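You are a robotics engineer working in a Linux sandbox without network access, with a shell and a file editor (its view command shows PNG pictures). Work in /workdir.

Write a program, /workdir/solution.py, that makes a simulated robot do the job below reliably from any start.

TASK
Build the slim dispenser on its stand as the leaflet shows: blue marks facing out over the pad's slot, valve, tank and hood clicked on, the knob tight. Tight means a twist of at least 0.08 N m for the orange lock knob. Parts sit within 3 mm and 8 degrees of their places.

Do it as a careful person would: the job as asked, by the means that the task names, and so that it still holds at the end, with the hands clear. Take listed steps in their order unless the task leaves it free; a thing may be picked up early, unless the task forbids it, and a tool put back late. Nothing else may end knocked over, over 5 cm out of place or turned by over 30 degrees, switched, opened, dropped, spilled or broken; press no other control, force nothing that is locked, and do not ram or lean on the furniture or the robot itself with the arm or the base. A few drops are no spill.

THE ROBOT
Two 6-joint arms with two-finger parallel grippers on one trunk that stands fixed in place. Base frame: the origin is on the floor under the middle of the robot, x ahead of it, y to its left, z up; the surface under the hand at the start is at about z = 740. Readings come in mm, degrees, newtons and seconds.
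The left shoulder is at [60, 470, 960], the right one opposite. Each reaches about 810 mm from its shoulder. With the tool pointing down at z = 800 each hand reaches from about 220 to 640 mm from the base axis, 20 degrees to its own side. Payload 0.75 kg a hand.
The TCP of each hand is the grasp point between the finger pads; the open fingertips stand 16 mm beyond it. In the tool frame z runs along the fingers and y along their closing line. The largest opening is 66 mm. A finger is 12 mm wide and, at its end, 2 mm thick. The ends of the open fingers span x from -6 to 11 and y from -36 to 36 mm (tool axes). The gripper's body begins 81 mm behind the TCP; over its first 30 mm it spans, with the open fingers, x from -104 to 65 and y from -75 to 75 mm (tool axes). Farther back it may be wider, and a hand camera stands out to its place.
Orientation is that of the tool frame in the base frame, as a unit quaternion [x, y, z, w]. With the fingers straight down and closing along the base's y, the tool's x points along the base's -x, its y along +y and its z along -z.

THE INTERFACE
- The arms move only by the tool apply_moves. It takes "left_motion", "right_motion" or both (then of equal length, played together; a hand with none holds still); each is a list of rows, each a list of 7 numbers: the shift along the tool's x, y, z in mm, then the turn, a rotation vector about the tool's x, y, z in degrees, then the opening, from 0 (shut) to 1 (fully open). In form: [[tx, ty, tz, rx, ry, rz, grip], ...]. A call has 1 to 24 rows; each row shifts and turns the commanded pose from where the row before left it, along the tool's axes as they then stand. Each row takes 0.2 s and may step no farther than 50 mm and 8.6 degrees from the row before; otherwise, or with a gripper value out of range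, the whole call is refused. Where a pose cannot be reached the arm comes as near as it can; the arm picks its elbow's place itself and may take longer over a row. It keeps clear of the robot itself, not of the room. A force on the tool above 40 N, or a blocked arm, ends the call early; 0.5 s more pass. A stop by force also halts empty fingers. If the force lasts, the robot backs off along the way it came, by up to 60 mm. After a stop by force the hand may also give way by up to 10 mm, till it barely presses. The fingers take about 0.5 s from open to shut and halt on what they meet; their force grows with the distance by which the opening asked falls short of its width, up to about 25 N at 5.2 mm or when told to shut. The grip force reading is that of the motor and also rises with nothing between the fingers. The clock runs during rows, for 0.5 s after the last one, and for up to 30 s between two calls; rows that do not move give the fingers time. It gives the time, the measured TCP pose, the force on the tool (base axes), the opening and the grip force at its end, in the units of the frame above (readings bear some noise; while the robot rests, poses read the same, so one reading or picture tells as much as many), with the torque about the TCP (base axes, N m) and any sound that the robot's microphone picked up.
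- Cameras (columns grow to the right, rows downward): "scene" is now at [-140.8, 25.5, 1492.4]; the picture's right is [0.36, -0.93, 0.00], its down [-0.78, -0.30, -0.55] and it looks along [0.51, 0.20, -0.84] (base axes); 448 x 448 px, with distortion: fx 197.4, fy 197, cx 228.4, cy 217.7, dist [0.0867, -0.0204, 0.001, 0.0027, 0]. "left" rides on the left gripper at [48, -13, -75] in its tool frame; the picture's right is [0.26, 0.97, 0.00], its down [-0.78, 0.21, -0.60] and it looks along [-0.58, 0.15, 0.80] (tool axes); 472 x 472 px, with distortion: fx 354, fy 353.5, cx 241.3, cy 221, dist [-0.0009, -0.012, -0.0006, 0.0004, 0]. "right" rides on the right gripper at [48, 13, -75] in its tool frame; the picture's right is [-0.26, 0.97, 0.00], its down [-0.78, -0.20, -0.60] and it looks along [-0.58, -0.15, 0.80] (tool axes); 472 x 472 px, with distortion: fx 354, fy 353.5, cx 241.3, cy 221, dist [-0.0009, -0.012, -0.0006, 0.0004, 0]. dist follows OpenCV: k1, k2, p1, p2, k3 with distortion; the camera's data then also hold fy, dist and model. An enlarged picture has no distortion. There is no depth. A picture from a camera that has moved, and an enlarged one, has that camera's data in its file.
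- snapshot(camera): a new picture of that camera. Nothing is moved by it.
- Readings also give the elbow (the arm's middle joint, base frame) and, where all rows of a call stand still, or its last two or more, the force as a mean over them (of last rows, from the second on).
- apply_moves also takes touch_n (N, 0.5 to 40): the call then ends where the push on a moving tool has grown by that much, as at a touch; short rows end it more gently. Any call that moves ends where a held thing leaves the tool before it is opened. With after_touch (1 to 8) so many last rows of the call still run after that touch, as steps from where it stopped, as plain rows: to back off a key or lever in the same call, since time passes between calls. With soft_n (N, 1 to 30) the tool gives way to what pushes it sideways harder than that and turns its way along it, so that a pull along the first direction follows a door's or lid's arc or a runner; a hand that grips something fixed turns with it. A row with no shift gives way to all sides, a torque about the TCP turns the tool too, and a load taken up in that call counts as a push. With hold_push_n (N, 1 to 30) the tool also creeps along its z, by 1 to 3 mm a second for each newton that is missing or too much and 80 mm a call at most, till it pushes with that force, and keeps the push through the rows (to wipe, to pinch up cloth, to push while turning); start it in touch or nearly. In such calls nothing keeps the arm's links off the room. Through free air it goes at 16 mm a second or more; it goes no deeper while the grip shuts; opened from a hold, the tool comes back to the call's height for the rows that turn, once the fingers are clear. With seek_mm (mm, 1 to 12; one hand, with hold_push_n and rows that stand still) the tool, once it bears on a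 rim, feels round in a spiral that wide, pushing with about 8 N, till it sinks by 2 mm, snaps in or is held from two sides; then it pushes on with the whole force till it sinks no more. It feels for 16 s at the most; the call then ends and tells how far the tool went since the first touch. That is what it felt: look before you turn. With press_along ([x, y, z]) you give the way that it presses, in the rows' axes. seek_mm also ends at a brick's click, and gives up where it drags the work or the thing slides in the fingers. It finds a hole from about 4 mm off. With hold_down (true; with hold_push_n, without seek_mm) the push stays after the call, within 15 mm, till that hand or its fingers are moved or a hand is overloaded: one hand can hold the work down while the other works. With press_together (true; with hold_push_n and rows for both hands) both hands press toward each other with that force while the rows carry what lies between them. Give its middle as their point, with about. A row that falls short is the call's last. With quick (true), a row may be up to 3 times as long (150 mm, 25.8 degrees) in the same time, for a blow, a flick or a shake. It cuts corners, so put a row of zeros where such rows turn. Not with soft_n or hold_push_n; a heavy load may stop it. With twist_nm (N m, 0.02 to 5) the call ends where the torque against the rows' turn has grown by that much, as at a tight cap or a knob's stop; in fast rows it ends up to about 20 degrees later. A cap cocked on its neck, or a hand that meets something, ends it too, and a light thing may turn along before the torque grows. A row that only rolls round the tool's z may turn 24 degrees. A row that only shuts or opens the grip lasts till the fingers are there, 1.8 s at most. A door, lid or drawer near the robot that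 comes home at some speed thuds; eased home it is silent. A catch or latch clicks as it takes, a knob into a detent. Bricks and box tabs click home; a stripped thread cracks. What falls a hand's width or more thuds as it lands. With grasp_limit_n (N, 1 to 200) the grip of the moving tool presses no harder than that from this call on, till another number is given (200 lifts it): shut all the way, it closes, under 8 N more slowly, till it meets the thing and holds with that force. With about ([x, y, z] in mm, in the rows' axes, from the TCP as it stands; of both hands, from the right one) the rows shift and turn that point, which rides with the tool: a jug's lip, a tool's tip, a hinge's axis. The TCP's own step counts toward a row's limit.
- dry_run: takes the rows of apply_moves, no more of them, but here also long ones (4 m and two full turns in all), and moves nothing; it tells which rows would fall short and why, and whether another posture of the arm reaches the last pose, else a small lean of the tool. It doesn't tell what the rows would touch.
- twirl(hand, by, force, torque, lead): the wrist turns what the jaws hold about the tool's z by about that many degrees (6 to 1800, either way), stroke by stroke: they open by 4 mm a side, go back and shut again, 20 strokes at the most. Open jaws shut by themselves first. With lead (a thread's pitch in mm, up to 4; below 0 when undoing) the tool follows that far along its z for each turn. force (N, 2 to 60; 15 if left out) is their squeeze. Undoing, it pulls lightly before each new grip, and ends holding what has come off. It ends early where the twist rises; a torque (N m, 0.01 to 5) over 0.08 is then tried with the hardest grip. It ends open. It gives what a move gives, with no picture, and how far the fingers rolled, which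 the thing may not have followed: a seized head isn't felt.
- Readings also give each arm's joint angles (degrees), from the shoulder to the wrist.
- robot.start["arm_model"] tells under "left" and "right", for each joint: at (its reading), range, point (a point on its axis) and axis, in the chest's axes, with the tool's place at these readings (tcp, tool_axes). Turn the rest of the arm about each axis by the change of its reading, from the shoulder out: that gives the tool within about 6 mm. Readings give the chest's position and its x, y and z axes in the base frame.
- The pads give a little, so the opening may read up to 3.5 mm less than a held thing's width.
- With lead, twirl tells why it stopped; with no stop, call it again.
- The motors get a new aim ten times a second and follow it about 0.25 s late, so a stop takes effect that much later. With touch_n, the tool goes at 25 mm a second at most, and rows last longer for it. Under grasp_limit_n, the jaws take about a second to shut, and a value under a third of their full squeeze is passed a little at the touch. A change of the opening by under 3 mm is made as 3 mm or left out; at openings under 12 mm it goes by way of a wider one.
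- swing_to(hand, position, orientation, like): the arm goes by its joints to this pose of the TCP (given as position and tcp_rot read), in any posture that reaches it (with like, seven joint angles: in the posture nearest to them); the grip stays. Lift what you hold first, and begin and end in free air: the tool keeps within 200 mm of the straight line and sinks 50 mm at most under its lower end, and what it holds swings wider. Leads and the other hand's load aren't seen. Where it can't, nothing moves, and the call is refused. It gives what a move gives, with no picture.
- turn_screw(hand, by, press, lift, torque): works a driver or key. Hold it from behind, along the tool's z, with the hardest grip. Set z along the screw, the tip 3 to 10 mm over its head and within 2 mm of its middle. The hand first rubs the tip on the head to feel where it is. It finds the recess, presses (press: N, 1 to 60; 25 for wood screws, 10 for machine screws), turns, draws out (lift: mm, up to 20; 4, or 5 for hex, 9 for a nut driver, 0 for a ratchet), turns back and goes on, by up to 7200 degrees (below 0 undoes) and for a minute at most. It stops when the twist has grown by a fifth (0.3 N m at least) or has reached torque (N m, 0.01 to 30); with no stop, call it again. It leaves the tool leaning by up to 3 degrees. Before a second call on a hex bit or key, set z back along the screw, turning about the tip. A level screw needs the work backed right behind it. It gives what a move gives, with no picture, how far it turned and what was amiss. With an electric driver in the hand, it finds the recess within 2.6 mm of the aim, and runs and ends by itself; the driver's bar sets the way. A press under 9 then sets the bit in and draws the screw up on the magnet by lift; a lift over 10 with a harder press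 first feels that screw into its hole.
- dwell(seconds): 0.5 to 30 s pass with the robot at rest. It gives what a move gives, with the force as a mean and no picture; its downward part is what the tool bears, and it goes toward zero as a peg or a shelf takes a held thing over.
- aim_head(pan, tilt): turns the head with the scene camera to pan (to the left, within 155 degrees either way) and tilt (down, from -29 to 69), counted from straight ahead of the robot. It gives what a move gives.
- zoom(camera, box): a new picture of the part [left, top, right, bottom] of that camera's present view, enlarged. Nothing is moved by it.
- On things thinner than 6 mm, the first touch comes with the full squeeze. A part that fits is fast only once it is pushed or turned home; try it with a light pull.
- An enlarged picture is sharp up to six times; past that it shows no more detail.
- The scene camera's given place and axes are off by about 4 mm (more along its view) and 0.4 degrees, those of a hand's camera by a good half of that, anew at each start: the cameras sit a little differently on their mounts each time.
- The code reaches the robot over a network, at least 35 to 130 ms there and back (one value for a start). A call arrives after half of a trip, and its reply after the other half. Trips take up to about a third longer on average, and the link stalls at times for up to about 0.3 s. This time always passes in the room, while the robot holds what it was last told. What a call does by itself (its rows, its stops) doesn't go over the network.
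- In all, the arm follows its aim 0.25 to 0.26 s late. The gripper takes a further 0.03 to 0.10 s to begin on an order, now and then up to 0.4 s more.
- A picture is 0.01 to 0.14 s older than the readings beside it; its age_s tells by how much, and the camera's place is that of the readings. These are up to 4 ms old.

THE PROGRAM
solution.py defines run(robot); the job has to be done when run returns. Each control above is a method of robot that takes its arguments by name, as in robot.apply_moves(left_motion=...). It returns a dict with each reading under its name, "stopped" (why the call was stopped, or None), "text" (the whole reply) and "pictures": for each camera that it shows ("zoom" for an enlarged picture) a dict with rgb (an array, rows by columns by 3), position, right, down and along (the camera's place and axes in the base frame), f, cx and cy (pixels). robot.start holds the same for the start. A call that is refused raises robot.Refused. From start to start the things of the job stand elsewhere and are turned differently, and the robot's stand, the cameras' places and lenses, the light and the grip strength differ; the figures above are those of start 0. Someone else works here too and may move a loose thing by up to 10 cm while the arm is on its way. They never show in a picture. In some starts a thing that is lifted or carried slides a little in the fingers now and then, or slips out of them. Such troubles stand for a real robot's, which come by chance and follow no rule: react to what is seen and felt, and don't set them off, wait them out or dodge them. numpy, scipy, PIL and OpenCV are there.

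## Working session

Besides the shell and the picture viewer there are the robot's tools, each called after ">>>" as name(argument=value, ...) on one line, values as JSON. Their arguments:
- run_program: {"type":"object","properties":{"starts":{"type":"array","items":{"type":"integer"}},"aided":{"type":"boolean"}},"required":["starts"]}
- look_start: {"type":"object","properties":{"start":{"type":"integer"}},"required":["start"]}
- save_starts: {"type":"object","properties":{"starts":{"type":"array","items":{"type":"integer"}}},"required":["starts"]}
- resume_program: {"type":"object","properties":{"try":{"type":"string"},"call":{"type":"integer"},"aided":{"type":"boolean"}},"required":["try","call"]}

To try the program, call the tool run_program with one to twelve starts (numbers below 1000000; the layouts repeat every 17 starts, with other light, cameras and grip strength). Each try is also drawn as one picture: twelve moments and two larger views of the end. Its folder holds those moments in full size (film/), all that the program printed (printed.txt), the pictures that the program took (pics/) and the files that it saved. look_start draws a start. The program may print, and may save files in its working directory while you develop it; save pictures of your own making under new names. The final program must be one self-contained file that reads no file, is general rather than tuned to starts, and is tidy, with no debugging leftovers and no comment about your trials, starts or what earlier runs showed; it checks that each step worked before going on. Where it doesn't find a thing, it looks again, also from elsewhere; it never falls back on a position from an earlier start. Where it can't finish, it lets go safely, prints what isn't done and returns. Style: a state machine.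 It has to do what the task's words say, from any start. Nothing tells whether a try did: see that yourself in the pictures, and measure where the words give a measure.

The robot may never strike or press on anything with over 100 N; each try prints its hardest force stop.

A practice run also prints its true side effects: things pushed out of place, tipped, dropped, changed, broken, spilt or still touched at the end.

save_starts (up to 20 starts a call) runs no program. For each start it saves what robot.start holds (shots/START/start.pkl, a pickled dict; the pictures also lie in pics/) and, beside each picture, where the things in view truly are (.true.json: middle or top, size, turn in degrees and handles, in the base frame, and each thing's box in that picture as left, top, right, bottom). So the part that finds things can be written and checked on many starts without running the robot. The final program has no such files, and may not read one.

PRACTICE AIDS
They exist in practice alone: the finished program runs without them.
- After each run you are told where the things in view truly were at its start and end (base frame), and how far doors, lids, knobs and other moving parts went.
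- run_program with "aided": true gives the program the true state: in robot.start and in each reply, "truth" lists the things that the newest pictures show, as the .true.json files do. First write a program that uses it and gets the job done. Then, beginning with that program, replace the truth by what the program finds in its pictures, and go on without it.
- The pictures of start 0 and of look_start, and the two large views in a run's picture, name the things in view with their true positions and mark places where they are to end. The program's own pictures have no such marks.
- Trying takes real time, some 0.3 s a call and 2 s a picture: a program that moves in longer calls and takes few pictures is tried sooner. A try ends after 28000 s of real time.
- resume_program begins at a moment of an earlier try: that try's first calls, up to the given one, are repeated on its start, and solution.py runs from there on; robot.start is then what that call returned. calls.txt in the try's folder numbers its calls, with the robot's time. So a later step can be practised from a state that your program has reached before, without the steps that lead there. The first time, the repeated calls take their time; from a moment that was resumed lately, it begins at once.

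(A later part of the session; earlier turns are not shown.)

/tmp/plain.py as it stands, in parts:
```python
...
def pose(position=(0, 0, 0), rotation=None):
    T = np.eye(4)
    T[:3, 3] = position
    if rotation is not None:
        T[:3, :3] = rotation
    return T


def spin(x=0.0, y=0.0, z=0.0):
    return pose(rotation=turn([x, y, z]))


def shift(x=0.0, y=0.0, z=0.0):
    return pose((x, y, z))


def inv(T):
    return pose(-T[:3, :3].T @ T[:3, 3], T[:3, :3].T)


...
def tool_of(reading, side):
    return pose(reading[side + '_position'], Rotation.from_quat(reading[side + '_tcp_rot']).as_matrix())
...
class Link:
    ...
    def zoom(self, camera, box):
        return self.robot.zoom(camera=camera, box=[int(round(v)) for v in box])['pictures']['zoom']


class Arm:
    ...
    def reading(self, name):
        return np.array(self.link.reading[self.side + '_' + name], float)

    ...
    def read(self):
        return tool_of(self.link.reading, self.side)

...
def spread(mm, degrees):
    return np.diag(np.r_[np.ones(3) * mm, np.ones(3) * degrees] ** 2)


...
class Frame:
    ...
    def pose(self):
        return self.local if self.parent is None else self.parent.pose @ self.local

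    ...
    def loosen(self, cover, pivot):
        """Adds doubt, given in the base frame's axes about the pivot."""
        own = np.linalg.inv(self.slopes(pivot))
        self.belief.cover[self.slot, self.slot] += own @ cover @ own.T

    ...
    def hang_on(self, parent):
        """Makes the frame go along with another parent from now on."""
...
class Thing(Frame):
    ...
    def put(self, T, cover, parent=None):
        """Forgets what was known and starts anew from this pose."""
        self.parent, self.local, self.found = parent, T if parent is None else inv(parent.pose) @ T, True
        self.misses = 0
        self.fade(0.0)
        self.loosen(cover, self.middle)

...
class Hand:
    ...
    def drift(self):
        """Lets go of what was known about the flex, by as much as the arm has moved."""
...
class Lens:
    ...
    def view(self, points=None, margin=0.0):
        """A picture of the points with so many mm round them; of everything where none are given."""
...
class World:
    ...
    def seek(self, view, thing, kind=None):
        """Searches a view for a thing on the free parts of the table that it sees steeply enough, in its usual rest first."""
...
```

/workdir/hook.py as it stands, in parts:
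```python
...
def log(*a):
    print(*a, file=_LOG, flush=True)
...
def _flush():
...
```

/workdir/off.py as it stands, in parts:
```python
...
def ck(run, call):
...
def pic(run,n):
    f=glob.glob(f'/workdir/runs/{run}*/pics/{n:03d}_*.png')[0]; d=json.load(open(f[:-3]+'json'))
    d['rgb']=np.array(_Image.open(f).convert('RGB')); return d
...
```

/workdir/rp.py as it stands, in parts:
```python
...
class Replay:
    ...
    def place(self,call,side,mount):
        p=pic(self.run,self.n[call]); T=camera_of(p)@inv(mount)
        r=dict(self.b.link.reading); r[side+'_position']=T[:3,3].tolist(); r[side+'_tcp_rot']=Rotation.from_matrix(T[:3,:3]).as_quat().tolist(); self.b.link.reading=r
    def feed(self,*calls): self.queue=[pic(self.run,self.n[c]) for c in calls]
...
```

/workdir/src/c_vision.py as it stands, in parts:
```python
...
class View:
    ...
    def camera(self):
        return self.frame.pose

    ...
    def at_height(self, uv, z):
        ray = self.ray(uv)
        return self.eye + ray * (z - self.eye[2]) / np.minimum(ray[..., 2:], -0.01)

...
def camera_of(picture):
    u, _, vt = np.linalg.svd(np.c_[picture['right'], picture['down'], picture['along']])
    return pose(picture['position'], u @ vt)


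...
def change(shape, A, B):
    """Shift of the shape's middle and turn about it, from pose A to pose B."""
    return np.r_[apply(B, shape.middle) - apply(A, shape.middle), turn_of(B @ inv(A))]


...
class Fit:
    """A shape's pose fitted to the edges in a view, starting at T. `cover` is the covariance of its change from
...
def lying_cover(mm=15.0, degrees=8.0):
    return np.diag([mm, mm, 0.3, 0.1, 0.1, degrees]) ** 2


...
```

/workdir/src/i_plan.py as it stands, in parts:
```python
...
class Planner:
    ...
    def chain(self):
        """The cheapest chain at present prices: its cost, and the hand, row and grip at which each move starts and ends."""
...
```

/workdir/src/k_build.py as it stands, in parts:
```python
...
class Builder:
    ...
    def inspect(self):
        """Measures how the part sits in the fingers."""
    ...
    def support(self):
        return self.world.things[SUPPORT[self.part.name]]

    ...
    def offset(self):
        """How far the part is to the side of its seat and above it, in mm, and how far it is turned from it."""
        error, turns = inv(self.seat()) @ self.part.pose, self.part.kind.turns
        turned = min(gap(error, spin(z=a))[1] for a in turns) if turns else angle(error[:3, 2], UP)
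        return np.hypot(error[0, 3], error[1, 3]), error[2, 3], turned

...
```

```bash
cd /workdir; cat > t80.py <<'EOF'
exec(open('rp.py').read())
b=ck('082_start145',353); M={}
d='/workdir/runs/082_start145'
calls=[int(c[0]) for c in map(str.split,open(d+'/calls.txt')) if len(c)>3 and c[3] in('zoom','snapshot')]
ps=sorted(int(p.split('/')[-1].split('_')[0]) for p in glob.glob(d+'/pics/*.png') if not p.split('/')[-1].startswith('000'))
n=dict(zip(calls,ps)); last=[c for c in calls if c<=353][-2:]
for side,c in zip(('right','left'),last): M[side]=inv(tool_of(b.link.reading,side))@camera_of(pic('082_start145',n[c]))
b=ck('082_start145',335); R=Replay(b,'073_start145'); os.makedirs('/tmp/v',exist_ok=True); os.chdir('/tmp/v'); os.system('rm -f /tmp/v/*')
def watch(*cs):
    log('--',cs); R.place(cs[0],'right',M['right']); R.place(cs[1],'left',M['left']); R.feed(*cs,cs[-1],cs[-1]); r=b.watch(); log('=>',r,np.array(b.offset()),len(R.queue))
def insp(c):
    log('--',c); R.place(c,'right',M['right']); R.feed(c,c); b.inspect()
insp(370)
for cs in ((374,375),(377,378),(380,381),(383,384)): watch(*cs)
b.support().loosen(spread(0.3, 0.1), b.support().middle); insp(396)
for cs in ((397,398),(401,402),(404,405),(407,408)): watch(*cs)
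b.support().loosen(spread(0.3, 0.1), b.support().middle); insp(427)
for cs in ((428,429,430),(433,434,435),(437,438,439),(441,442,443),(446,447,448)): watch(*cs)
_flush()
EOF
python t80.py 2>&1 | grep -v "None stand" | cut -c1-200 | tail -62
```

```text
-- 370
      1 False strainer s=0.22 p=0.65 v=0.98 d=[-1.  -0.1  1.  -0.7  0.6 -0.2] (rematched)  at[ 311.6 -131.5  788. ] inhand[-0.8  0.2  0.4] [-0.1 -0.1 -0.4]
      2 False strainer s=0.28 p=0.75 v=0.90 d=[-2.1 -7.7  2.1 -0.7 -0.   4.9] (rematched)  at[ 311.6 -131.5  788. ] inhand[-0.8  0.2  0.4] [-0.1 -0.1 -0.4]
Traceback (most recent call last):
  File "/workdir/t80.py", line 13, in <module>
    insp(370)
    ~~~~^^^^^
  File "/workdir/t80.py", line 12, in insp
    log('--',c); R.place(c,'right',M['right']); R.feed(c,c); b.inspect()
                                                             ~~~~~~~~~^^
  File "all", line 2263, in inspect
Setback: the strainer does not show in the fingers
```

```bash
cd /workdir; grep -n "def tool_of" -A4 src/*.py; sed -n 345,356p runs/082_start145/calls.txt; sed -n 336,341p runs/082_start145/calls.txt; grep "^APPROACH strainer\|^ALIGN strainer" runs/082_start145/log.txt; python - <<'EOF'
exec(open('/workdir/rp.py').read())
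b=ck('082_start145',335); print(b.hand.side, b.link.reading['right_position'], b.hand.pose[:3,3])
b=ck('082_start145',340); print(b.hand.side, b.link.reading['right_position'], b.link.reading['left_position'], b.hand.camera.pose[:3,3])
EOF
```

```text
src/d_kin.py:70:def tool_of(reading, side):
src/d_kin.py-71-    return pose(reading[side + '_position'], Rotation.from_quat(reading[side + '_tcp_rot']).as_matrix())
345 403.0 s zoom
346 404.4 s apply_moves
347 404.5 s zoom
348 405.0 s zoom
349 406.6 s apply_moves
350 406.7 s zoom
351 407.3 s zoom
352 408.4 s apply_moves
353 409.2 s apply_moves
354 410.2 s apply_moves
355 410.9 s apply_moves
356 411.7 s apply_moves
336 393.8 s apply_moves
337 393.9 s zoom
338 394.1 s zoom
339 395.6 s apply_moves
340 400.5 s apply_moves
341 400.6 s zoom
APPROACH strainer left 40.6 35 0.6 seat cpu85 #320
ALIGN strainer left 41.4 35 0.1 seat cpu88 #340
left [295.2, -474.4, 1050.8] [ 306.2 -127.6  814.6]
left [437.6, -82.4, 977.3] [469.3, 47.2, 1006.2] [ 422.5  119.7 1037.6]
```

```bash
cd /workdir; cat > t80.py <<'EOF'
exec(open('rp.py').read())
b=ck('082_start145',340); M={}; R=Replay(b,'082_start145')
for side,c in (('left',341),('right',342)): M[side]=inv(tool_of(b.link.reading,side))@camera_of(pic('082_start145',R.n[c]))
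b=ck('082_start145',320); R=Replay(b,'073_start145'); os.makedirs('/tmp/v',exist_ok=True); os.chdir('/tmp/v'); os.system('rm -f /tmp/v/*')
w=b.world; b.hand=h=w.hands[1]; b.part=p=w.things['strainer']; b.move=None
def look(c,width):
    R.place(c,'right',M['right']); b.link.reading['right_grip_width']=width; R.feed(c,c); return w.look(h.lens,[p],p.corners)
p.loosen(lying_cover(2,2),p.middle)
for c in (356,358,360,362): look(c,58.6)
R.place(366,'right',M['right']); b.link.reading['right_grip_width']=39.5; b.link.reading['left_grip_width']=66; h.drift(); h.held,h.held_width=p,39.5; p.hang_on(h.tool)
L0=p.local
def watch(*cs):
    log('--',cs); R.place(cs[0],'right',M['right']); R.place(cs[1],'left',M['left']); R.feed(*cs,cs[-1],cs[-1]); r=b.watch(); log('=>',r,np.array(b.offset()),change(p.shape,L0,p.local))
def insp(c):
    log('--',c); R.place(c,'right',M['right']); R.feed(c,c); b.inspect()
insp(366); insp(368); insp(370)
for cs in ((374,375),(377,378),(380,381),(383,384)): watch(*cs)
b.support().loosen(spread(0.3, 0.1), b.support().middle); insp(396)
for cs in ((397,398),(401,402),(404,405),(407,408)): watch(*cs)
b.support().loosen(spread(0.3, 0.1), b.support().middle); insp(427)
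for cs in ((428,429,430),(433,434,435),(437,438,439),(441,442,443),(446,447,448)): watch(*cs)
_flush()
EOF
python t80.py 2>&1 | grep -v "None stand\|True tank" | cut -c1-170 | tail -72
```

```text
      3 True strainer s=0.73 p=0.89 v=0.81 d=[ 0.2 -0.1  0.2 -0.  -0.1 -0.3]  at[ 309.3 -131.5  758.5]
      4 True strainer s=0.70 p=1.00 v=0.80 d=[ 0.5 -0.4  0.   0.  -0.1 -0.6]  at[ 309.4 -131.7  758.5]
-- 366
      5 True strainer s=0.69 p=0.96 v=0.79 d=[-0.7  0.4  0.1  0.2 -0.2  0.2]  at[ 308.8 -131.4  758.7]
-- 368
      6 True strainer s=0.71 p=0.97 v=0.99 d=[ 0.8 -0.3  0.2 -0.1 -0.2 -1.4]  at[ 308.2 -131.5  793.7]
-- 370
      7 True strainer s=0.71 p=0.83 v=0.99 d=[-0.2 -0.5  0.1 -0.2  0.1 -0.2]  seat[-15.2  -6.7  56.3] [ -1.4   1.5 -93. ]
-- (374, 375)
      8 True strainer s=0.72 p=0.84 v=0.99 d=[-0.   0.  -0.  -0.   0.  -0.4]  seat[-15.5  -5.4  57.4] [ -1.2   1.6 -93.1]
      9 True strainer s=0.66 p=0.98 v=0.91 d=[ 1.3  0.5 -0.6  1.1 -0.1 -1.3]  seat[-13.5  -4.2  57.1] [ -0.7   2.1 -93.8]
=> [True, True] [14.4 56.8  1.8] [ 0.  -0.2 -0.4  1.7  0.3  1.3]
-- (377, 378)
      10 True strainer s=0.74 p=0.82 v=0.99 d=[-0.1 -0.1  0.  -0.2  0.1 -0.6]  seat[-2.1  2.  43. ] [  1.2   0.8 -92.9]
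      11 True strainer s=0.64 p=1.00 v=0.91 d=[ 0.5  0.2  0.2  0.8 -0.4 -1.6]  seat[-2.1  2.3 43. ] [  1.4   0.9 -93.9]
=> [True, True] [ 3.1 42.8  1.5] [-0.  -0.2 -0.3  2.7  0.2  2.3]
-- (380, 381)
      12 True strainer s=0.74 p=0.81 v=0.99 d=[-0.1 -0.2  0.1 -0.2  0.1  0.4]  seat[-0.   1.1 38. ] [  1.    0.6 -94.3]
      13 True strainer s=0.59 p=1.00 v=0.92 d=[ 0.5  0.2 -0.2  0.6 -0.5  0.8]  seat[ 0.   1.4 37.9] [  1.2   0.6 -93.8]
=> [True, True] [ 1.3 37.6  1.1] [-0.1 -0.2 -0.2  2.4  0.2  1.9]
-- (383, 384)
      14 True strainer s=0.74 p=0.81 v=0.99 d=[-0.1 -0.1  0.1 -0.2  0.1  0.2]  seat[ 1.   0.8 32.6] [  1.6   0.7 -93.6]
      15 True strainer s=0.61 p=1.00 v=0.92 d=[ 0.3  0.  -0.6  0.5 -0.3  0.8]  seat[ 1.1  1.1 32.6] [  1.7   0.7 -93.1]
=> [True, True] [ 1.3 32.3  1.7] [-0.1 -0.2 -0.1  2.   0.2  1.6]
-- 396
      16 True strainer s=0.74 p=0.75 v=0.99 d=[-0.2 -0.3  0.1 -0.2  0.2 -0.1]  seat[ 0.8  2.1 26.3] [  1.1   1.1 -92.9]
-- (397, 398)
      17 True strainer s=0.72 p=0.79 v=0.99 d=[-0.  -0.1 -0.  -0.   0.   0.2]  seat[ 0.8  2.2 26.2] [  1.1   1.1 -92.7]
      18 True strainer s=0.64 p=1.00 v=0.91 d=[ 0.7 -0.2 -0.   0.7 -0.4  0.8]  seat[ 1.   2.4 26.3] [  1.3   1.1 -92. ]
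=> [True, True] [ 2.5 26.1  1.4] [-0.1 -0.2 -0.3  1.5  0.2  1.1]
-- (401, 402)
      19 True strainer s=0.73 p=0.82 v=0.99 d=[-0.1 -0.1  0.  -0.2  0.1 -0.3]  seat[ 0.2 -3.8 27.6] [  1.5   1.7 -92.2]
      20 True strainer s=0.63 p=1.00 v=0.92 d=[ 0.4 -0.4 -0.4  0.4 -0.3 -1. ]  seat[ 0.1 -3.8 27.5] [  1.6   1.8 -92.7]
=> [True, True] [ 4.  27.3  2. ] [-0.1 -0.3 -0.1  1.9  0.2  1.4]
-- (404, 405)
      21 True strainer s=0.74 p=0.81 v=0.99 d=[-0.1 -0.1  0.  -0.2  0.1  0.1]  seat[ 3.5 -3.2 31.3] [  0.3  -0.  -97.2]
      22 True strainer s=0.62 p=1.00 v=0.90 d=[-0.1  0.6  0.3  0.5  0.2 -0. ]  seat[ 3.2 -2.9 31.5] [  0.2   0.1 -97.2]
=> [True, True] [ 4.3 31.2  0.2] [-0.1 -0.3 -0.1  1.8  0.2  1.4]
-- (407, 408)
      23 True strainer s=0.73 p=0.82 v=0.99 d=[-0.2 -0.2  0.1 -0.2  0.1  0. ]  seat[ 1.4 -0.6 32.5] [  0.1   0.3 -97.3]
      24 True strainer s=0.59 p=1.00 v=0.91 d=[-0.1  0.4  0.1  0.5  0.2 -0.1]  seat[ 1.5 -0.6 32.5] [  0.1   0.3 -97.3]
=> [True, True] [ 1.5 32.2  0.2] [-0.1 -0.3 -0.1  1.8  0.2  1.5]
-- 427
      SLID strainer 0.47 0.69 [ 6.2 15.  -6.  -8.9  5.1 -0.3]
      25 True strainer s=0.69 p=0.93 v=0.52 d=[  5.7  13.4  -6.8 -11.7   5.3  -0.5]  seat[ 5.3 12.4 -2.8] [-10.6  -4.3 -97.8]
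-- (428, 429, 430)
      26 True strainer s=0.70 p=0.86 v=0.51 d=[-0.1 -0.   0.1  0.   0.  -0.1]  seat[ 5.  11.9 -2.9] [-10.5  -4.3 -98. ]
      27 False strainer s=0.15 p=0.35 v=0.78 d=[-0.4  0.1 -0.4 -0.  -0.1 -0.3]  seat[ 5.2 11.8 -2.7] [-10.5  -4.3 -98. ]
      28 False strainer s=0.38 p=0.91 v=0.72 d=[-7.3 -9.8  8.4  0.6 -1.9 -0.1]  seat[ 5.2 11.8 -2.7] [-10.5  -4.3 -98. ]
=> [True, False] [12.3 -3.4 10. ] [-4.6 -0.7 14.9  2.4 13.   2.7]
-- (433, 434, 435)
      29 True strainer s=0.52 p=0.94 v=1.00 d=[ 0.6 -1.2  0.2 -0.2 -0.2  0.6] (rematched)  seat[ 0.5  1.9 29.4] [ -9.4  -3.8 -94.8]
      30 False strainer s=0.20 p=0.54 v=1.00 d=[-1.   0.  -1.  -0.1 -0.5 -0.4]  seat[ 0.3  1.8 29.5] [ -9.4  -3.8 -94.8]
      31 False strainer s=0.41 p=0.96 v=0.92 d=[ -6.6 -13.2   6.4   3.2  -1.1   0.2]  seat[ 0.3  1.7 29.5] [ -9.3  -3.8 -94.9]
=> [True, False] [ 1.5 28.7  9. ] [-4.4 -1.3 14.5  1.2 13.   1.3]
-- (437, 438, 439)
      32 True strainer s=0.50 p=0.92 v=1.00 d=[ 0.2 -0.9 -0.2 -0.1  0.1  0.3] (rematched)  seat[-5.3 22.8 50.8] [  7.5   6.8 -90.5]
      32 None tank  seat[0.2 0.4 0.8] [ 0.1  0.1 -0.2]
      33 False strainer s=0.37 p=0.90 v=0.96 d=[-8.2 -7.6  6.   0.4  0.1  0.1]  seat[-5.3 22.8 50.8] [  7.5   6.7 -90.5]
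      34 False strainer s=0.38 p=0.88 v=0.96 d=[-8.2 -8.   5.7  1.  -0.3 -0. ]  seat[-5.3 22.8 50.8] [  7.5   6.7 -90.5]
=> [True, False] [23.3 50.   9. ] [-4.2 -1.5 14.3  0.6 13.   0.9]
-- (441, 442, 443)
      SLID strainer 0.52 0.6 [-0.5 -0.7 -2.  -5.   2.6  0. ]
      35 True strainer s=0.60 p=0.97 v=1.00 d=[-0.5 -1.3 -2.1 -5.1  2.5  0.1]  seat[ 0.6  4.5 35.5] [ -0.1   3.  -93.2]
      36 False strainer s=0.20 p=0.74 v=1.00 d=[-2.4 -3.1  1.6  0.8 -0.8  0.6]  seat[ 0.6  4.5 35.5] [ -0.1   3.  -93.2]
      37 False strainer s=0.36 p=0.76 v=0.95 d=[-10.5  -7.9   9.1  -0.3  -0.4  -0.1]  seat[ 0.6  4.4 35.5] [ -0.1   3.  -93.2]
=> [True, False] [ 4.2 34.7  2.6] [-1.7 -1.5 13.9  0.3 18.6  1.5]
-- (446, 447, 448)
      38 True strainer s=0.59 p=0.97 v=1.00 d=[ 0.1  0.2 -0.1 -0.2  0.3  0.2]  seat[-3.2  3.  28.5] [  0.3   2.9 -94.6]
      39 False strainer s=0.18 p=0.51 v=1.00 d=[ 0.1  0.4 -0.6 -0.5  0.4  0.1]  seat[-3.2  3.  28.5] [  0.3   2.9 -94.6]
      40 False strainer s=0.29 p=0.82 v=0.97 d=[-8.7 -7.5 10.1  0.4 -1.3 -0.3]  seat[-3.2  3.  28.5] [  0.3   2.9 -94.6]
=> [True, False] [ 4.6 27.7  2.5] [-1.7 -1.5 14.   0.2 18.8  1.6]
```

```bash
cd /workdir; cat > solution.py <<'EOF'
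def run(robot):
    r=robot.start
    print({k:r[k] for k in r if k.endswith(('position','tcp_rot')) and 'chest' not in k}, [l for l in r['text'].split('\n') if l.startswith(('heard','stopped'))])
    s=robot.zoom(camera='scene', box=[150,130,310,290])
EOF
python ps.py 073_start145 710 751 1 c7 s220
```

```text
495 495
```

View /tmp/a.png

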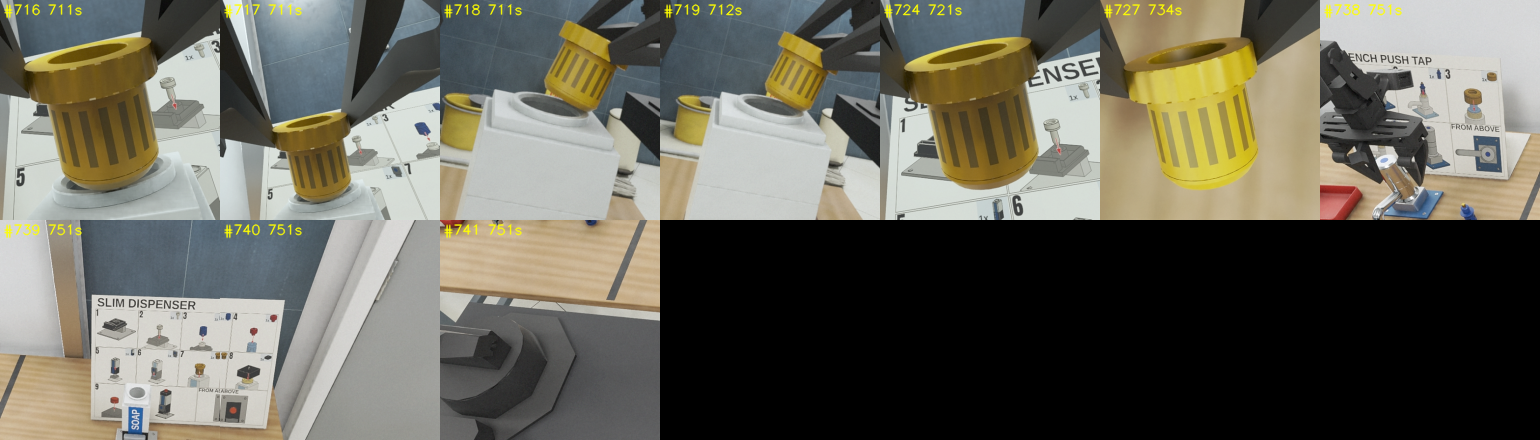

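```bash
cd /workdir; python ps.py 073_start145 751 900 1 c9 s170;  awk '$2>751 && $2<900' runs/073_start145/calls.txt | awk '{printf "%s:%s%s ", $1, int($2), substr($4,1,1)}'
```

```text
495 495
742:751z 743:751z 744:756a 745:762a 746:762z 747:763a 748:763z 749:765a 750:765z 751:766a 752:766z 753:768a 754:769a 755:769a 756:771a 757:771z 758:773a 759:774a 760:776a 761:776z 762:782a 763:783a 764:783z 765:784z 766:785a 767:790a 768:790z 769:791z 770:793a 771:793z 772:794z 773:795a 774:795z 775:796z 776:798a 777:798z 778:799z 779:800a 780:801a 781:801a 782:802a 783:803a 784:804a 785:804a 786:805a 787:806a 788:807a 789:808a 790:809a 791:811a 792:811z 793:811z 794:812z 795:814a 796:815a 797:816a 798:817a 799:818a 800:819a 801:819z 802:820z 803:820z 804:822a 805:823a 806:824a 807:825a 808:826a 809:827a 810:828a 811:829z 812:829z 813:830z 814:832a 815:833a 816:834a 817:835a 818:836a 819:837a 820:838z 821:838z 822:839z 823:839z 824:841a 825:842a 826:842z 827:843z 828:844z 829:848a 830:848z 831:849z 832:854a 833:856a 834:856z 835:870a 836:872a 837:873z 838:874a 839:875a 840:876a 841:877a 842:878a 843:879a 844:880a 845:882a 846:888a 847:888a 848:888z 849:889z 850:889z 851:889z 852:889z 853:889z 
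```

View /tmp/a.png

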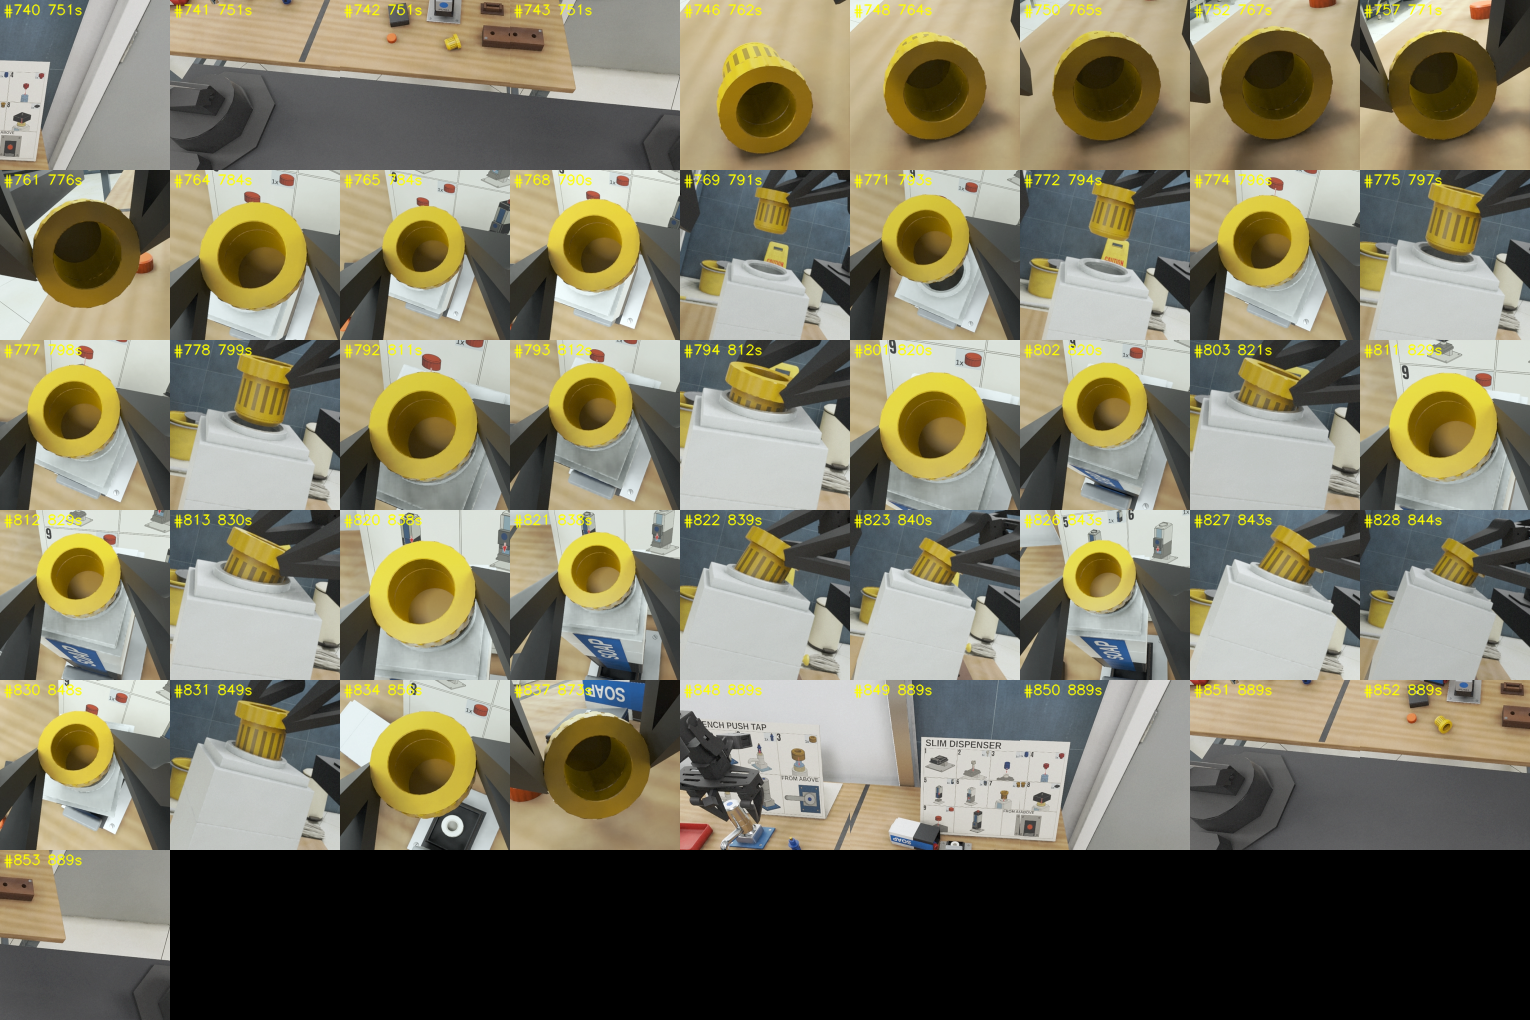

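```bash
cd /workdir; python - <<'EOF'
s=open('t80.py').read()
head=s[:s.index("p.loosen(lying_cover(2,2)")]
defs=s[s.index("def watch"):s.index("insp(366)")]
open('t81.py','w').write(head+"""
R.place(746,'right',M['right']); b.link.reading['right_grip_width']=58.6; R.feed(746); v=h.lens.view(); p.found=False; w.seek(v,p)
for c in (746,748,750,752): look(c,58.6)
R.place(757,'right',M['right']); b.link.reading['right_grip_width']=39.5; b.link.reading['left_grip_width']=66; h.drift(); h.held,h.held_width=p,39.5; p.hang_on(h.tool)
L0=p.local; log('tool',h.pose[:3,2],'grip',inv(L0)[:3,3],inv(L0)[:3,2])
"""+defs+"""
insp(757); insp(761); insp(764)
for cs in ((768,769),(771,772),(774,775),(777,778)): watch(*cs)
for c,cs in ((792,(793,794)),(801,(802,803)),(811,(812,813)),(820,(821,822,823))):
    b.support().loosen(spread(0.3, 0.1), b.support().middle); insp(c); watch(*cs); log('tool',h.pose[:3,3],h.pose[:3,2]*100)
_flush()
""")
EOF
python t81.py 2>&1 | grep -v "None stand" | cut -c1-170 | tail -62
```

```text
      3 None strainer  at[ 310.6 -131.4  758.6]
      4 None strainer  at[ 310.6 -131.4  758.6]
      5 None strainer  at[ 310.6 -131.4  758.6]
tool [-0.2  0.5 -0.8] grip [ 31.9 125.3  31.4] [-0.3  0.5 -0.8]
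-- 757
      6 None strainer  at[ 310.6 -131.4  758.6]
-- 761
      7 None strainer  at[ 311.  -134.5  852.1]
-- 764
      8 None strainer  at[ 526.2  -36.1 1094.3]
-- (768, 769)
      9 False tank s=0.10 p=0.78 v=0.59 d=[-1.  -0.3  0.6 -0.3 -0.5 -0.7]  seat[-0.3  0.4  0.2] [ 0.1  0.2 -0.1]
      9 None strainer  at[ 526.7  -36.  1094. ]
=> [None] [101.2 190.4  79.9] [0. 0. 0. 0. 0. 0.]
-- (771, 772)
      10 False tank s=0.20 p=1.00 v=0.56 d=[13.4  3.  -8.2  0.7 -0.6  0.9]  seat[-0.3  0.4  0.2] [ 0.1  0.2 -0.1]
      10 None strainer s=0.07 p=0.00 v=0.34 d=[-2.9 -2.8 -1.2  1.9 -1.7  0.5]  at[ 525.2  -19.6 1089.5]
=> [None] [ 89.  186.8  83.1] [0. 0. 0. 0. 0. 0.]
-- (774, 775)
      11 False tank s=0.15 p=0.70 v=0.59 d=[ 7.8 -4.8  3.5 -1.1 -0.5  0.9]  seat[-0.3  0.4  0.2] [ 0.1  0.2 -0.1]
      11 None strainer s=0.07 p=0.00 v=0.50 d=[ 0.6  0.5 -0.8 -0.7  1.2 -0.8]  at[ 524.   -17.  1068.6]
=> [None] [ 86.3 165.1  80.7] [0. 0. 0. 0. 0. 0.]
-- (777, 778)
      12 False tank s=0.15 p=0.60 v=0.60 d=[ 8.  -3.3  3.3 -1.3 -1.   0.7]  seat[-0.3  0.4  0.2] [ 0.1  0.2 -0.1]
      12 None strainer s=0.07 p=0.00 v=0.49 d=[ 0.2  1.1  0.8 -0.7  0.4 -0.3]  at[ 524.   -16.9 1067.1]
=> [None] [ 86.3 163.6  80.6] [0. 0. 0. 0. 0. 0.]
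-- 792
      13 None strainer  at[ 523.1  -20.1 1045.3]
-- (793, 794)
      14 False tank s=0.16 p=0.86 v=0.53 d=[ 6.9  5.5 -7.8  1.1  0.4  0.9]  seat[-0.3  0.4  0.2] [ 0.1  0.2 -0.1]
      14 False strainer s=0.08 p=0.00 v=1.00 d=[-2.9 -0.8 -0.8  1.9 -3.1  1.5]  at[ 523.1  -20.1 1045.3]
      15 True tank s=0.50 p=0.93 v=0.59 d=[ 1.7  0.2  2.7 -0.8  1.5  0.2]  seat[-0.3  0.4  0.2] [ 0.1  0.2 -0.1]
      15 None strainer  at[ 523.4  -20.4 1045.3]
=> [None] [ 87.7 142.9  83.9] [-0. -0. -0. -0.  0. -0.]
tool [460.9  35.3 945.9] [ 64.3  37.8 -66.6]
-- 801
      16 None strainer  at[ 509.1  -29.4 1049.7]
-- (802, 803)
      17 False tank s=0.13 p=0.63 v=0.58 d=[ 0.1  0.1  0.6 -0.2  0.2 -0. ]  seat[-0.3  0.4  0.2] [ 0.1  0.2 -0.1]
      17 False strainer s=0.10 p=0.00 v=1.00 d=[-0.8 -4.6 -0.6 -0.7  2.4 -2. ]  at[ 509.1  -29.4 1049.7]
      18 True tank s=0.52 p=0.88 v=0.61 d=[ 1.  -0.9  0.5  1.1  0.8  0. ]  seat[0.3 0.2 0.7] [ 0.3  0.4 -0.1]
      18 None strainer  at[ 509.3  -29.6 1049.8]
=> [None] [ 82.1 149.1  89.4] [ 0. -0. -0. -0.  0. -0.]
tool [459.8  32.9 947.1] [ 72.4  35.4 -59.2]
-- 811
      19 None strainer  at[ 489.7  -35.  1050.9]
-- (812, 813)
      20 False tank s=0.18 p=0.67 v=0.59 d=[-0.1 -0.1  0.5 -0.2 -0.4 -0.2]  seat[0.3 0.2 0.7] [ 0.3  0.4 -0.1]
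      20 False strainer s=0.25 p=0.87 v=0.77 d=[-39.5 -33.8 -49.6  16.3  -7.4 -10.1]  at[ 489.5  -35.2 1051.5]
      21 True tank s=0.52 p=0.94 v=0.62 d=[-1.3  0.5  2.1 -0.6 -0.6 -0.1]  seat[-0.5  0.2  1.8] [ 0.2  0.2 -0.1]
      21 None strainer  at[ 489.4  -35.1 1051.5]
=> [None] [ 78.  151.5  96.2] [ 0. -0. -0. -0.  0. -0.]
tool [455.1  36.  948.3] [ 80.3  33.7 -49.1]
-- 820
      22 None strainer  at[ 468.4  -49.7 1060.6]
-- (821, 822, 823)
      23 False tank s=0.10 p=0.60 v=0.59 d=[-0.1  0.1 -0.6 -0.  -0.  -0. ]  seat[-0.5  0.2  1.8] [ 0.2  0.2 -0.1]
      23 False strainer s=0.23 p=0.92 v=0.51 d=[-37.9 -32.9 -58.8  18.1 -10.6  -7.8]  at[ 468.4  -49.7 1060.6]
      24 False tank s=0.16 p=1.00 v=0.62 d=[ 0.1 -0.1  1.   0.4  0.3  0.1]  seat[-0.5  0.2  1.8] [ 0.2  0.2 -0.1]
      24 None strainer  at[ 468.4  -49.7 1060.6]
=> [None] [ 86.  163.4 105.1] [ 0. -0. -0. -0.  0. -0.]
tool [455.   30.4 959.1] [ 89.   29.  -35.2]
```

```bash
cd /workdir; python - <<'EOF'
s=open('t80.py').read()
head=s[:s.index("p.loosen(lying_cover(2,2)")]
exec(head)
for c in (370,383,397,407,428,433,437,446,459,490,509,535,569,590,634,655,673,717,724,727,746,757,761,764,768,771,774,777,793,802,812,821,826,830,834):
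    R.place(c,'right',M['right']); print(c,h.arm.read[:3,3],h.arm.read[:3,2]*100,h.arm.q)
print(h.chain.limits)
EOF
```

```text
370 [449.5  33.2 999. ] [ 22.9  67.2 -70.5] [ 47.   31.6  66.9  25.8  41.9 -37.3]
383 [461.7  38.7 975.5] [ 24.6  68.1 -69. ] [ 46.6  34.6  66.9  27.9  38.  -42.2]
397 [462.   40.1 968.9] [ 23.6  68.3 -69.1] [ 46.5  35.4  66.8  29.1  37.9 -43.3]
407 [462.4  38.6 976.1] [ 28.9  65.  -70.3] [ 47.7  34.2  66.9  21.8  37.  -33.4]
428 [461.5  40.7 947.2] [ 29.1  68.1 -67.1] [ 47.5  35.3  72.   29.5  29.9 -41.6]
433 [456.5  29.8 978.7] [ 27.5  70.  -66. ] [ 46.5  31.2  73.3  31.3  32.9 -43.9]
437 [446.4  36.3 987.9] [ 25.1  87.4 -41.6] [ 44.6  29.2  84.7  82.6  26.7 -94.4]
446 [446.5  21.  969.4] [ 31.7  84.2 -43.6] [  45.    27.7   90.3   90.2   21.8 -102.1]
459 [445.2  23.  972.8] [ 32.6  87.2 -36.6] [  44.9   27.9   92.4  106.    23.7 -118. ]
490 [448.2  23.2 971.2] [ 33.7  84.9 -40.8] [  45.3   27.9   90.9   97.5   21.1 -108.7]
509 [435.5  46.3 993.6] [ 88.8  30.1 -34.7] [ 66.5  34.4  77.2 -82.5  44.5 101.1]
535 [433.   49.6 978.7] [ 88.6  27.9 -37. ] [ 67.1  36.4  75.8 -80.8  45.8  99.8]
569 [430.8  47.1 977.8] [ 88.7  27.8 -36.8] [ 67.2  35.9  76.9 -81.5  45.9 100.4]
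590 [431.6  47.8 978.6] [ 89.7  28.2 -34. ] [ 67.4  36.2  77.3 -84.5  46.3 104.4]
634 [430.7  47.7 985.8] [ 87.   29.2 -39.7] [ 66.8  34.7  76.2 -77.5  44.5  94.1]
655 [431.2  47.8 983.9] [ 87.1  28.6 -39.9] [ 66.8  35.1  75.9 -77.2  44.9  93.2]
673 [430.8  45.  976.4] [ 86.7  31.9 -38.2] [ 66.4  34.4  79.5 -82.2  42.3 100.4]
717 [430.8  47.2 977. ] [ 87.6  28.9 -38.5] [ 66.9  35.5  77.1 -80.1  44.7  98.4]
724 [ 431.    43.2 1015.4] [ 88.1  27.7 -38.3] [ 66.9  32.5  74.7 -75.   46.6  90.9]
727 [331.4  30.  830.7] [ -3.   33.6 -94.1] [ 57.3  41.3  73.9  15.6  50.1 116.3]
746 [350.2 -28.8 829.5] [-23.   47.6 -84.8] [ 45.9  37.6  85.1  38.9  52.3 -94.4]
757 [341.9  -5.6 766.8] [-22.9  50.6 -83.2] [ 48.   46.3  83.2  45.5  45.5 -98.8]
761 [340.5  -7.7 862.2] [-23.4  51.5 -82.5] [ 47.7  35.4  83.   40.   53.9 -90.8]
764 [ 455.5   28.7 1002.4] [ 62.6  35.7 -69.3] [  57.7   31.8   66.3  -29.6   43.2 -138.4]
768 [ 456.1   29.  1002.1] [ 62.7  35.7 -69.2] [  57.7   32.    66.2  -29.7   43.2 -138.3]
771 [455.4  45.2 996. ] [ 63.7  41.1 -65.2] [  58.2   33.2   66.9  -31.9   38.  -137.5]
774 [451.   43.3 974.7] [ 61.4  39.7 -68.2] [  58.3   34.1   68.3  -30.9   37.7 -139. ]
777 [450.9  43.3 973.3] [ 61.3  39.6 -68.4] [  58.3   34.2   68.4  -30.9   37.7 -138.9]
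793 [455.   45.  949.3] [ 65.1  40.2 -64.4] [  58.6   35.7   72.   -40.5   32.3 -128.6]
802 [452.2  43.8 950.4] [ 72.5  38.6 -57.1] [  60.5   35.2   75.5  -56.9   31.8 -110.8]
812 [446.2  47.7 951. ] [ 79.8  37.5 -47.2] [ 62.9  35.9  78.3 -74.9  34.  -90.4]
821 [445.3  43.1 961.4] [ 88.1  33.4 -33.6] [ 64.9  36.5  80.7 -91.   41.  -72.2]
826 [435.5  53.2 966.5] [ 91.6  28.9 -27.9] [ 67.5  39.   77.4 -92.   47.4 -69.9]
830 [454.8  47.8 973.8] [ 62.  44. -65.] [  57.8   34.    69.8  -32.    33.1 -139.8]
834 [ 455.4   42.5 1009.3] [ 63.5  43.8 -63.6] [  57.7   31.3   68.   -30.6   36.5 -141.6]
[[-175.  175.]
 [-104.   70.]
 [   2.  178.]
 [-175.  175.]
 [-105.  126.]
 [-175.  175.]]
```

```bash
cd /workdir; python - <<'EOF'
s=open('t81.py').read()
s=s.replace("p.found=False; w.seek(v,p)","""c=v.at_height(np.array(v.size)/2.,757.); fs=[Fit(v,p.shape,shift(c[0],c[1],740)@spin(z=a)@p.kind.rests[1],lying_cover(10.,15.),reaches=(30,20,12,8,6,4,2,2)) for a in range(0,360,15)]
f=max(fs,key=lambda f:f.likeness); print(f.likeness,f.pose); p.put(f.pose,lying_cover(3.,3.))""")
open('t81.py','w').write(s)
EOF
python t81.py 2>&1 | grep -v "None stand" | cut -c1-170 | tail -62
```

```text
      11 True strainer s=0.82 p=0.98 v=1.00 d=[-0.  -0.   0.1 -0.  -0.1  0. ]  seat[ 5.4  3.5 53.1] [ 1.1 -2.9 34.2]
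      11 True tank s=0.79 p=0.69 v=0.47 d=[ 0.4  0.   1.3  0.1  0.1 -0. ]  seat[-0.3  0.4  0.3] [ 0.1  0.1 -0.2]
      11 True stand s=0.91 p=1.00 v=0.07 d=[ 0.1  0.1 -0.   0.1 -0.1  0.3] 
      12 True tank s=0.61 p=1.00 v=0.62 d=[ 0.  -0.1 -0.  -0.  -0.1 -0. ]  seat[-0.3  0.4  0.3] [ 0.1  0.1 -0.2]
      12 True strainer s=0.55 p=0.95 v=0.93 d=[ 0.6  0.2 -0.5  0.3  0.   0. ]  seat[ 5.2  3.5 52. ] [ 1.1 -2.8 34.2]
=> [True, True] [ 6.  51.7  3.1] [-0.2  1.1  0.2  1.   0.  -0.8]
-- (774, 775)
      13 True strainer s=0.83 p=0.98 v=1.00 d=[-0.1 -0.   0.1 -0.1 -0.  -0. ]  seat[-0.6  0.3 30.4] [-0.4 -0.8 35.1]
      13 True tank s=0.80 p=1.00 v=0.31 d=[ 0.  -0.  -0.6  0.1 -0.1 -0.2]  seat[-0.3  0.4  0.3] [ 0.1  0.1 -0.2]
      13 True stand s=0.91 p=1.00 v=0.07 d=[-0.3  0.2 -0.1  0.1 -0.   0.2] 
      14 True tank s=0.57 p=0.98 v=0.52 d=[ 0.1  0.1  0.1  0.1 -0.1  0.1]  seat[-0.3  0.4  0.3] [ 0.1  0.1 -0.2]
      14 True strainer s=0.64 p=0.97 v=0.91 d=[ 0.3 -0.2  0.9 -0.1 -0.1 -0.1]  seat[-0.3  0.3 31.4] [-0.5 -0.8 35.1]
=> [True, True] [ 0.4 31.2  1.1] [-0.1  1.1  0.1  0.9  0.  -0.8]
-- (777, 778)
      15 True strainer s=0.84 p=0.98 v=1.00 d=[-0.  -0.   0.1 -0.  -0.   0.1]  seat[-0.5  0.2 30. ] [-0.6 -0.7 35.1]
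      15 True tank s=0.82 p=1.00 v=0.30 d=[-0.   0.1 -0.2  0.  -0.  -0.1]  seat[-0.3  0.4  0.3] [ 0.1  0.1 -0.2]
      15 True stand s=0.90 p=1.00 v=0.07 d=[-0.2  0.3 -0.1  0.1 -0.   0.2] 
      16 True tank s=0.58 p=0.96 v=0.52 d=[ 0.1  0.  -0.2  0.1 -0.2  0. ]  seat[-0.3  0.4  0.3] [ 0.1  0.1 -0.2]
      16 True strainer s=0.62 p=0.96 v=0.92 d=[ 0.4 -0.1  0.2 -0.1 -0.2 -0.2]  seat[-0.3  0.1 30.1] [-0.6 -0.8 35. ]
=> [True, True] [ 0.4 29.9  1.1] [-0.1  1.1  0.2  0.9  0.  -0.8]
-- 792
      17 True strainer s=0.86 p=0.99 v=0.84 d=[-0.1 -0.2  0.1 -0.5  0.  -0.4]  seat[7.1 1.  7.2] [-0.7 -3.8 33.3]
-- (793, 794)
      18 None tank s=0.30 p=0.39 v=0.45 d=[-0.3  0.3 -0.1  0.2  0.   0.3]  seat[-0.3  0.4  0.3] [ 0.1  0.1 -0.2]
      18 True strainer s=0.88 p=0.98 v=0.84 d=[-0.1 -0.1  0.1 -0.2  0.   0. ]  seat[7.  0.9 7.2] [-0.8 -3.7 33.3]
      18 True stand s=0.91 p=1.00 v=0.06 d=[ 0.1 -0.3 -0.  -0.  -0.   0.1] 
      19 True tank s=0.46 p=0.95 v=0.47 d=[ 1.6 -0.5  0.1  0.2  1.3 -0.3]  seat[0.6 0.2 0.3] [ 0.2  0.5 -0.3]
      19 True strainer s=0.68 p=0.95 v=0.49 d=[-0.9 -0.4  0.5  1.  -0.5  0. ]  seat[6.3 1.1 7.8] [-0.3 -4.2 33.2]
=> [True, True] [4.7 7.5 4.6] [-0.   1.2 -0.3  0.5  0.  -0.7]
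tool [461.2  35.6 947. ] [ 63.9  38.  -66.9]
-- 801
      20 True strainer s=0.89 p=0.98 v=0.84 d=[ 0.1 -0.  -0.2 -0.2  0.2 -0.9]  seat[ 8.7 -0.9 10.3] [-0.3 -9.5 28.7]
-- (802, 803)
      21 None tank s=0.34 p=0.46 v=0.39 d=[ 0.1  1.1 -0.2 -0.5 -0.2  0.5]  seat[0.6 0.2 0.3] [ 0.1  0.5 -0.3]
      21 True strainer s=0.90 p=0.98 v=0.84 d=[-0.   0.  -0.  -0.   0.1 -0. ]  seat[ 8.7 -0.9 10.3] [-0.4 -9.5 28.7]
      21 True stand s=0.75 p=1.00 v=0.10 d=[-0.4  0.1 -0.1  0.   0.1  0.1] 
      22 True tank s=0.59 p=0.95 v=0.48 d=[ 1.4 -0.1  0.9  0.9  1.8  0.5]  seat[1.  0.4 0.9] [ 0.5  1.2 -0.1]
      22 True strainer s=0.59 p=0.96 v=0.53 d=[-0.4 -0.1 -0.3  1.6 -0.7  0.3]  seat[ 8.6 -0.6 10.3] [  0.4 -10.1  28.8]
=> [True, True] [ 4.7  9.5 11.1] [-0.1  1.   0.1  0.3  0.3  0.2]
tool [459.4  33.1 948.2] [ 72.2  35.7 -59.3]
-- 811
      23 True strainer s=0.88 p=0.98 v=0.86 d=[-0.8 -0.5 -0.3 -2.2  3.7 -0.2]  seat[ 6.2  2.3 12.7] [  0.6 -12.8  24.9]
-- (812, 813)
      24 True strainer s=0.88 p=0.98 v=0.86 d=[-0.1 -0.   0.  -0.1  0.2 -0.3]  seat[ 6.2  2.  13.2] [  0.5 -12.8  24.7]
      24 True tank s=0.50 p=0.50 v=0.35 d=[-0.7  1.1  0.1 -0.3 -0.2  0.3]  seat[0.9 0.8 1. ] [ 0.4  1.2 -0.1]
      24 True stand s=0.83 p=1.00 v=0.07 d=[-0.2 -0.1  0.3 -1.4  0.1  0. ] 
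      25 True tank s=0.60 p=1.00 v=0.49 d=[-1.1  0.7  2.4 -0.7 -0.   0.2]  seat[0.2 0.4 2.1] [ 0.4  1.2 -0.1]
      25 True strainer s=0.71 p=0.92 v=0.54 d=[ 0.1  0.2 -1.   1.9  0.1  0.7]  seat[ 6.5  1.4 12.7] [  1.8 -13.1  24.8]
=> [True, True] [ 4.1 10.7 14.1] [-1.1  0.9 -0.3  0.8 -3.5  0.6]
tool [454.7  34.8 949.2] [ 80.3  34.  -48.9]
-- 820
      26 True strainer s=0.86 p=0.98 v=1.00 d=[-0.  -0.2  0.2 -0.5 -0.2 -0.7]  seat[11.7 -4.2 27.1] [  2.5 -21.8  18.9]
-- (821, 822, 823)
      27 False tank s=0.25 p=0.62 v=0.53 d=[ 1.  -0.7  0.4 -0.2 -0.   0.5]  seat[0.1 0.2 2.1] [ 0.4  1.2 -0.1]
      27 True strainer s=0.86 p=0.98 v=1.00 d=[-0.1 -0.   0.1  0.1  0.  -0.3]  seat[11.7 -4.2 27.2] [  2.6 -21.8  18.7]
      27 True stand s=0.83 p=1.00 v=0.08 d=[-0.3 -0.4 -0.1 -0.1  0.1  0. ] 
      28 False tank s=0.12 p=1.00 v=0.52 d=[ 0.5  0.1 -1.  -0.3  0.3 -0.1]  seat[0.2 0.2 2.1] [ 0.4  1.2 -0.1]
      28 False strainer s=0.40 p=0.75 v=0.87 d=[-0.3 -0.2  0.4 -0.2  0.   0. ]  seat[11.9 -4.  27.2] [  2.6 -21.9  18.7]
      29 False tank s=0.17 p=1.00 v=0.52 d=[-0.6 -0.3  2.1  0.5 -0.2 -0. ]  seat[0.2 0.2 2.1] [ 0.4  1.2 -0.1]
      29 True strainer s=0.58 p=0.84 v=0.87 d=[ -1.9 -14.6  -1.8  -0.2   0.4  -0. ]  seat[ 10.  -17.7  25.6] [  2.5 -21.6  18.8]
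=> [True, True] [18.3 23.7 22.6] [-0.9  1.1 -0.4 -0.1 -3.6  0.4]
tool [452.9  15.8 958.4] [ 88.9  29.2 -35.3]
```

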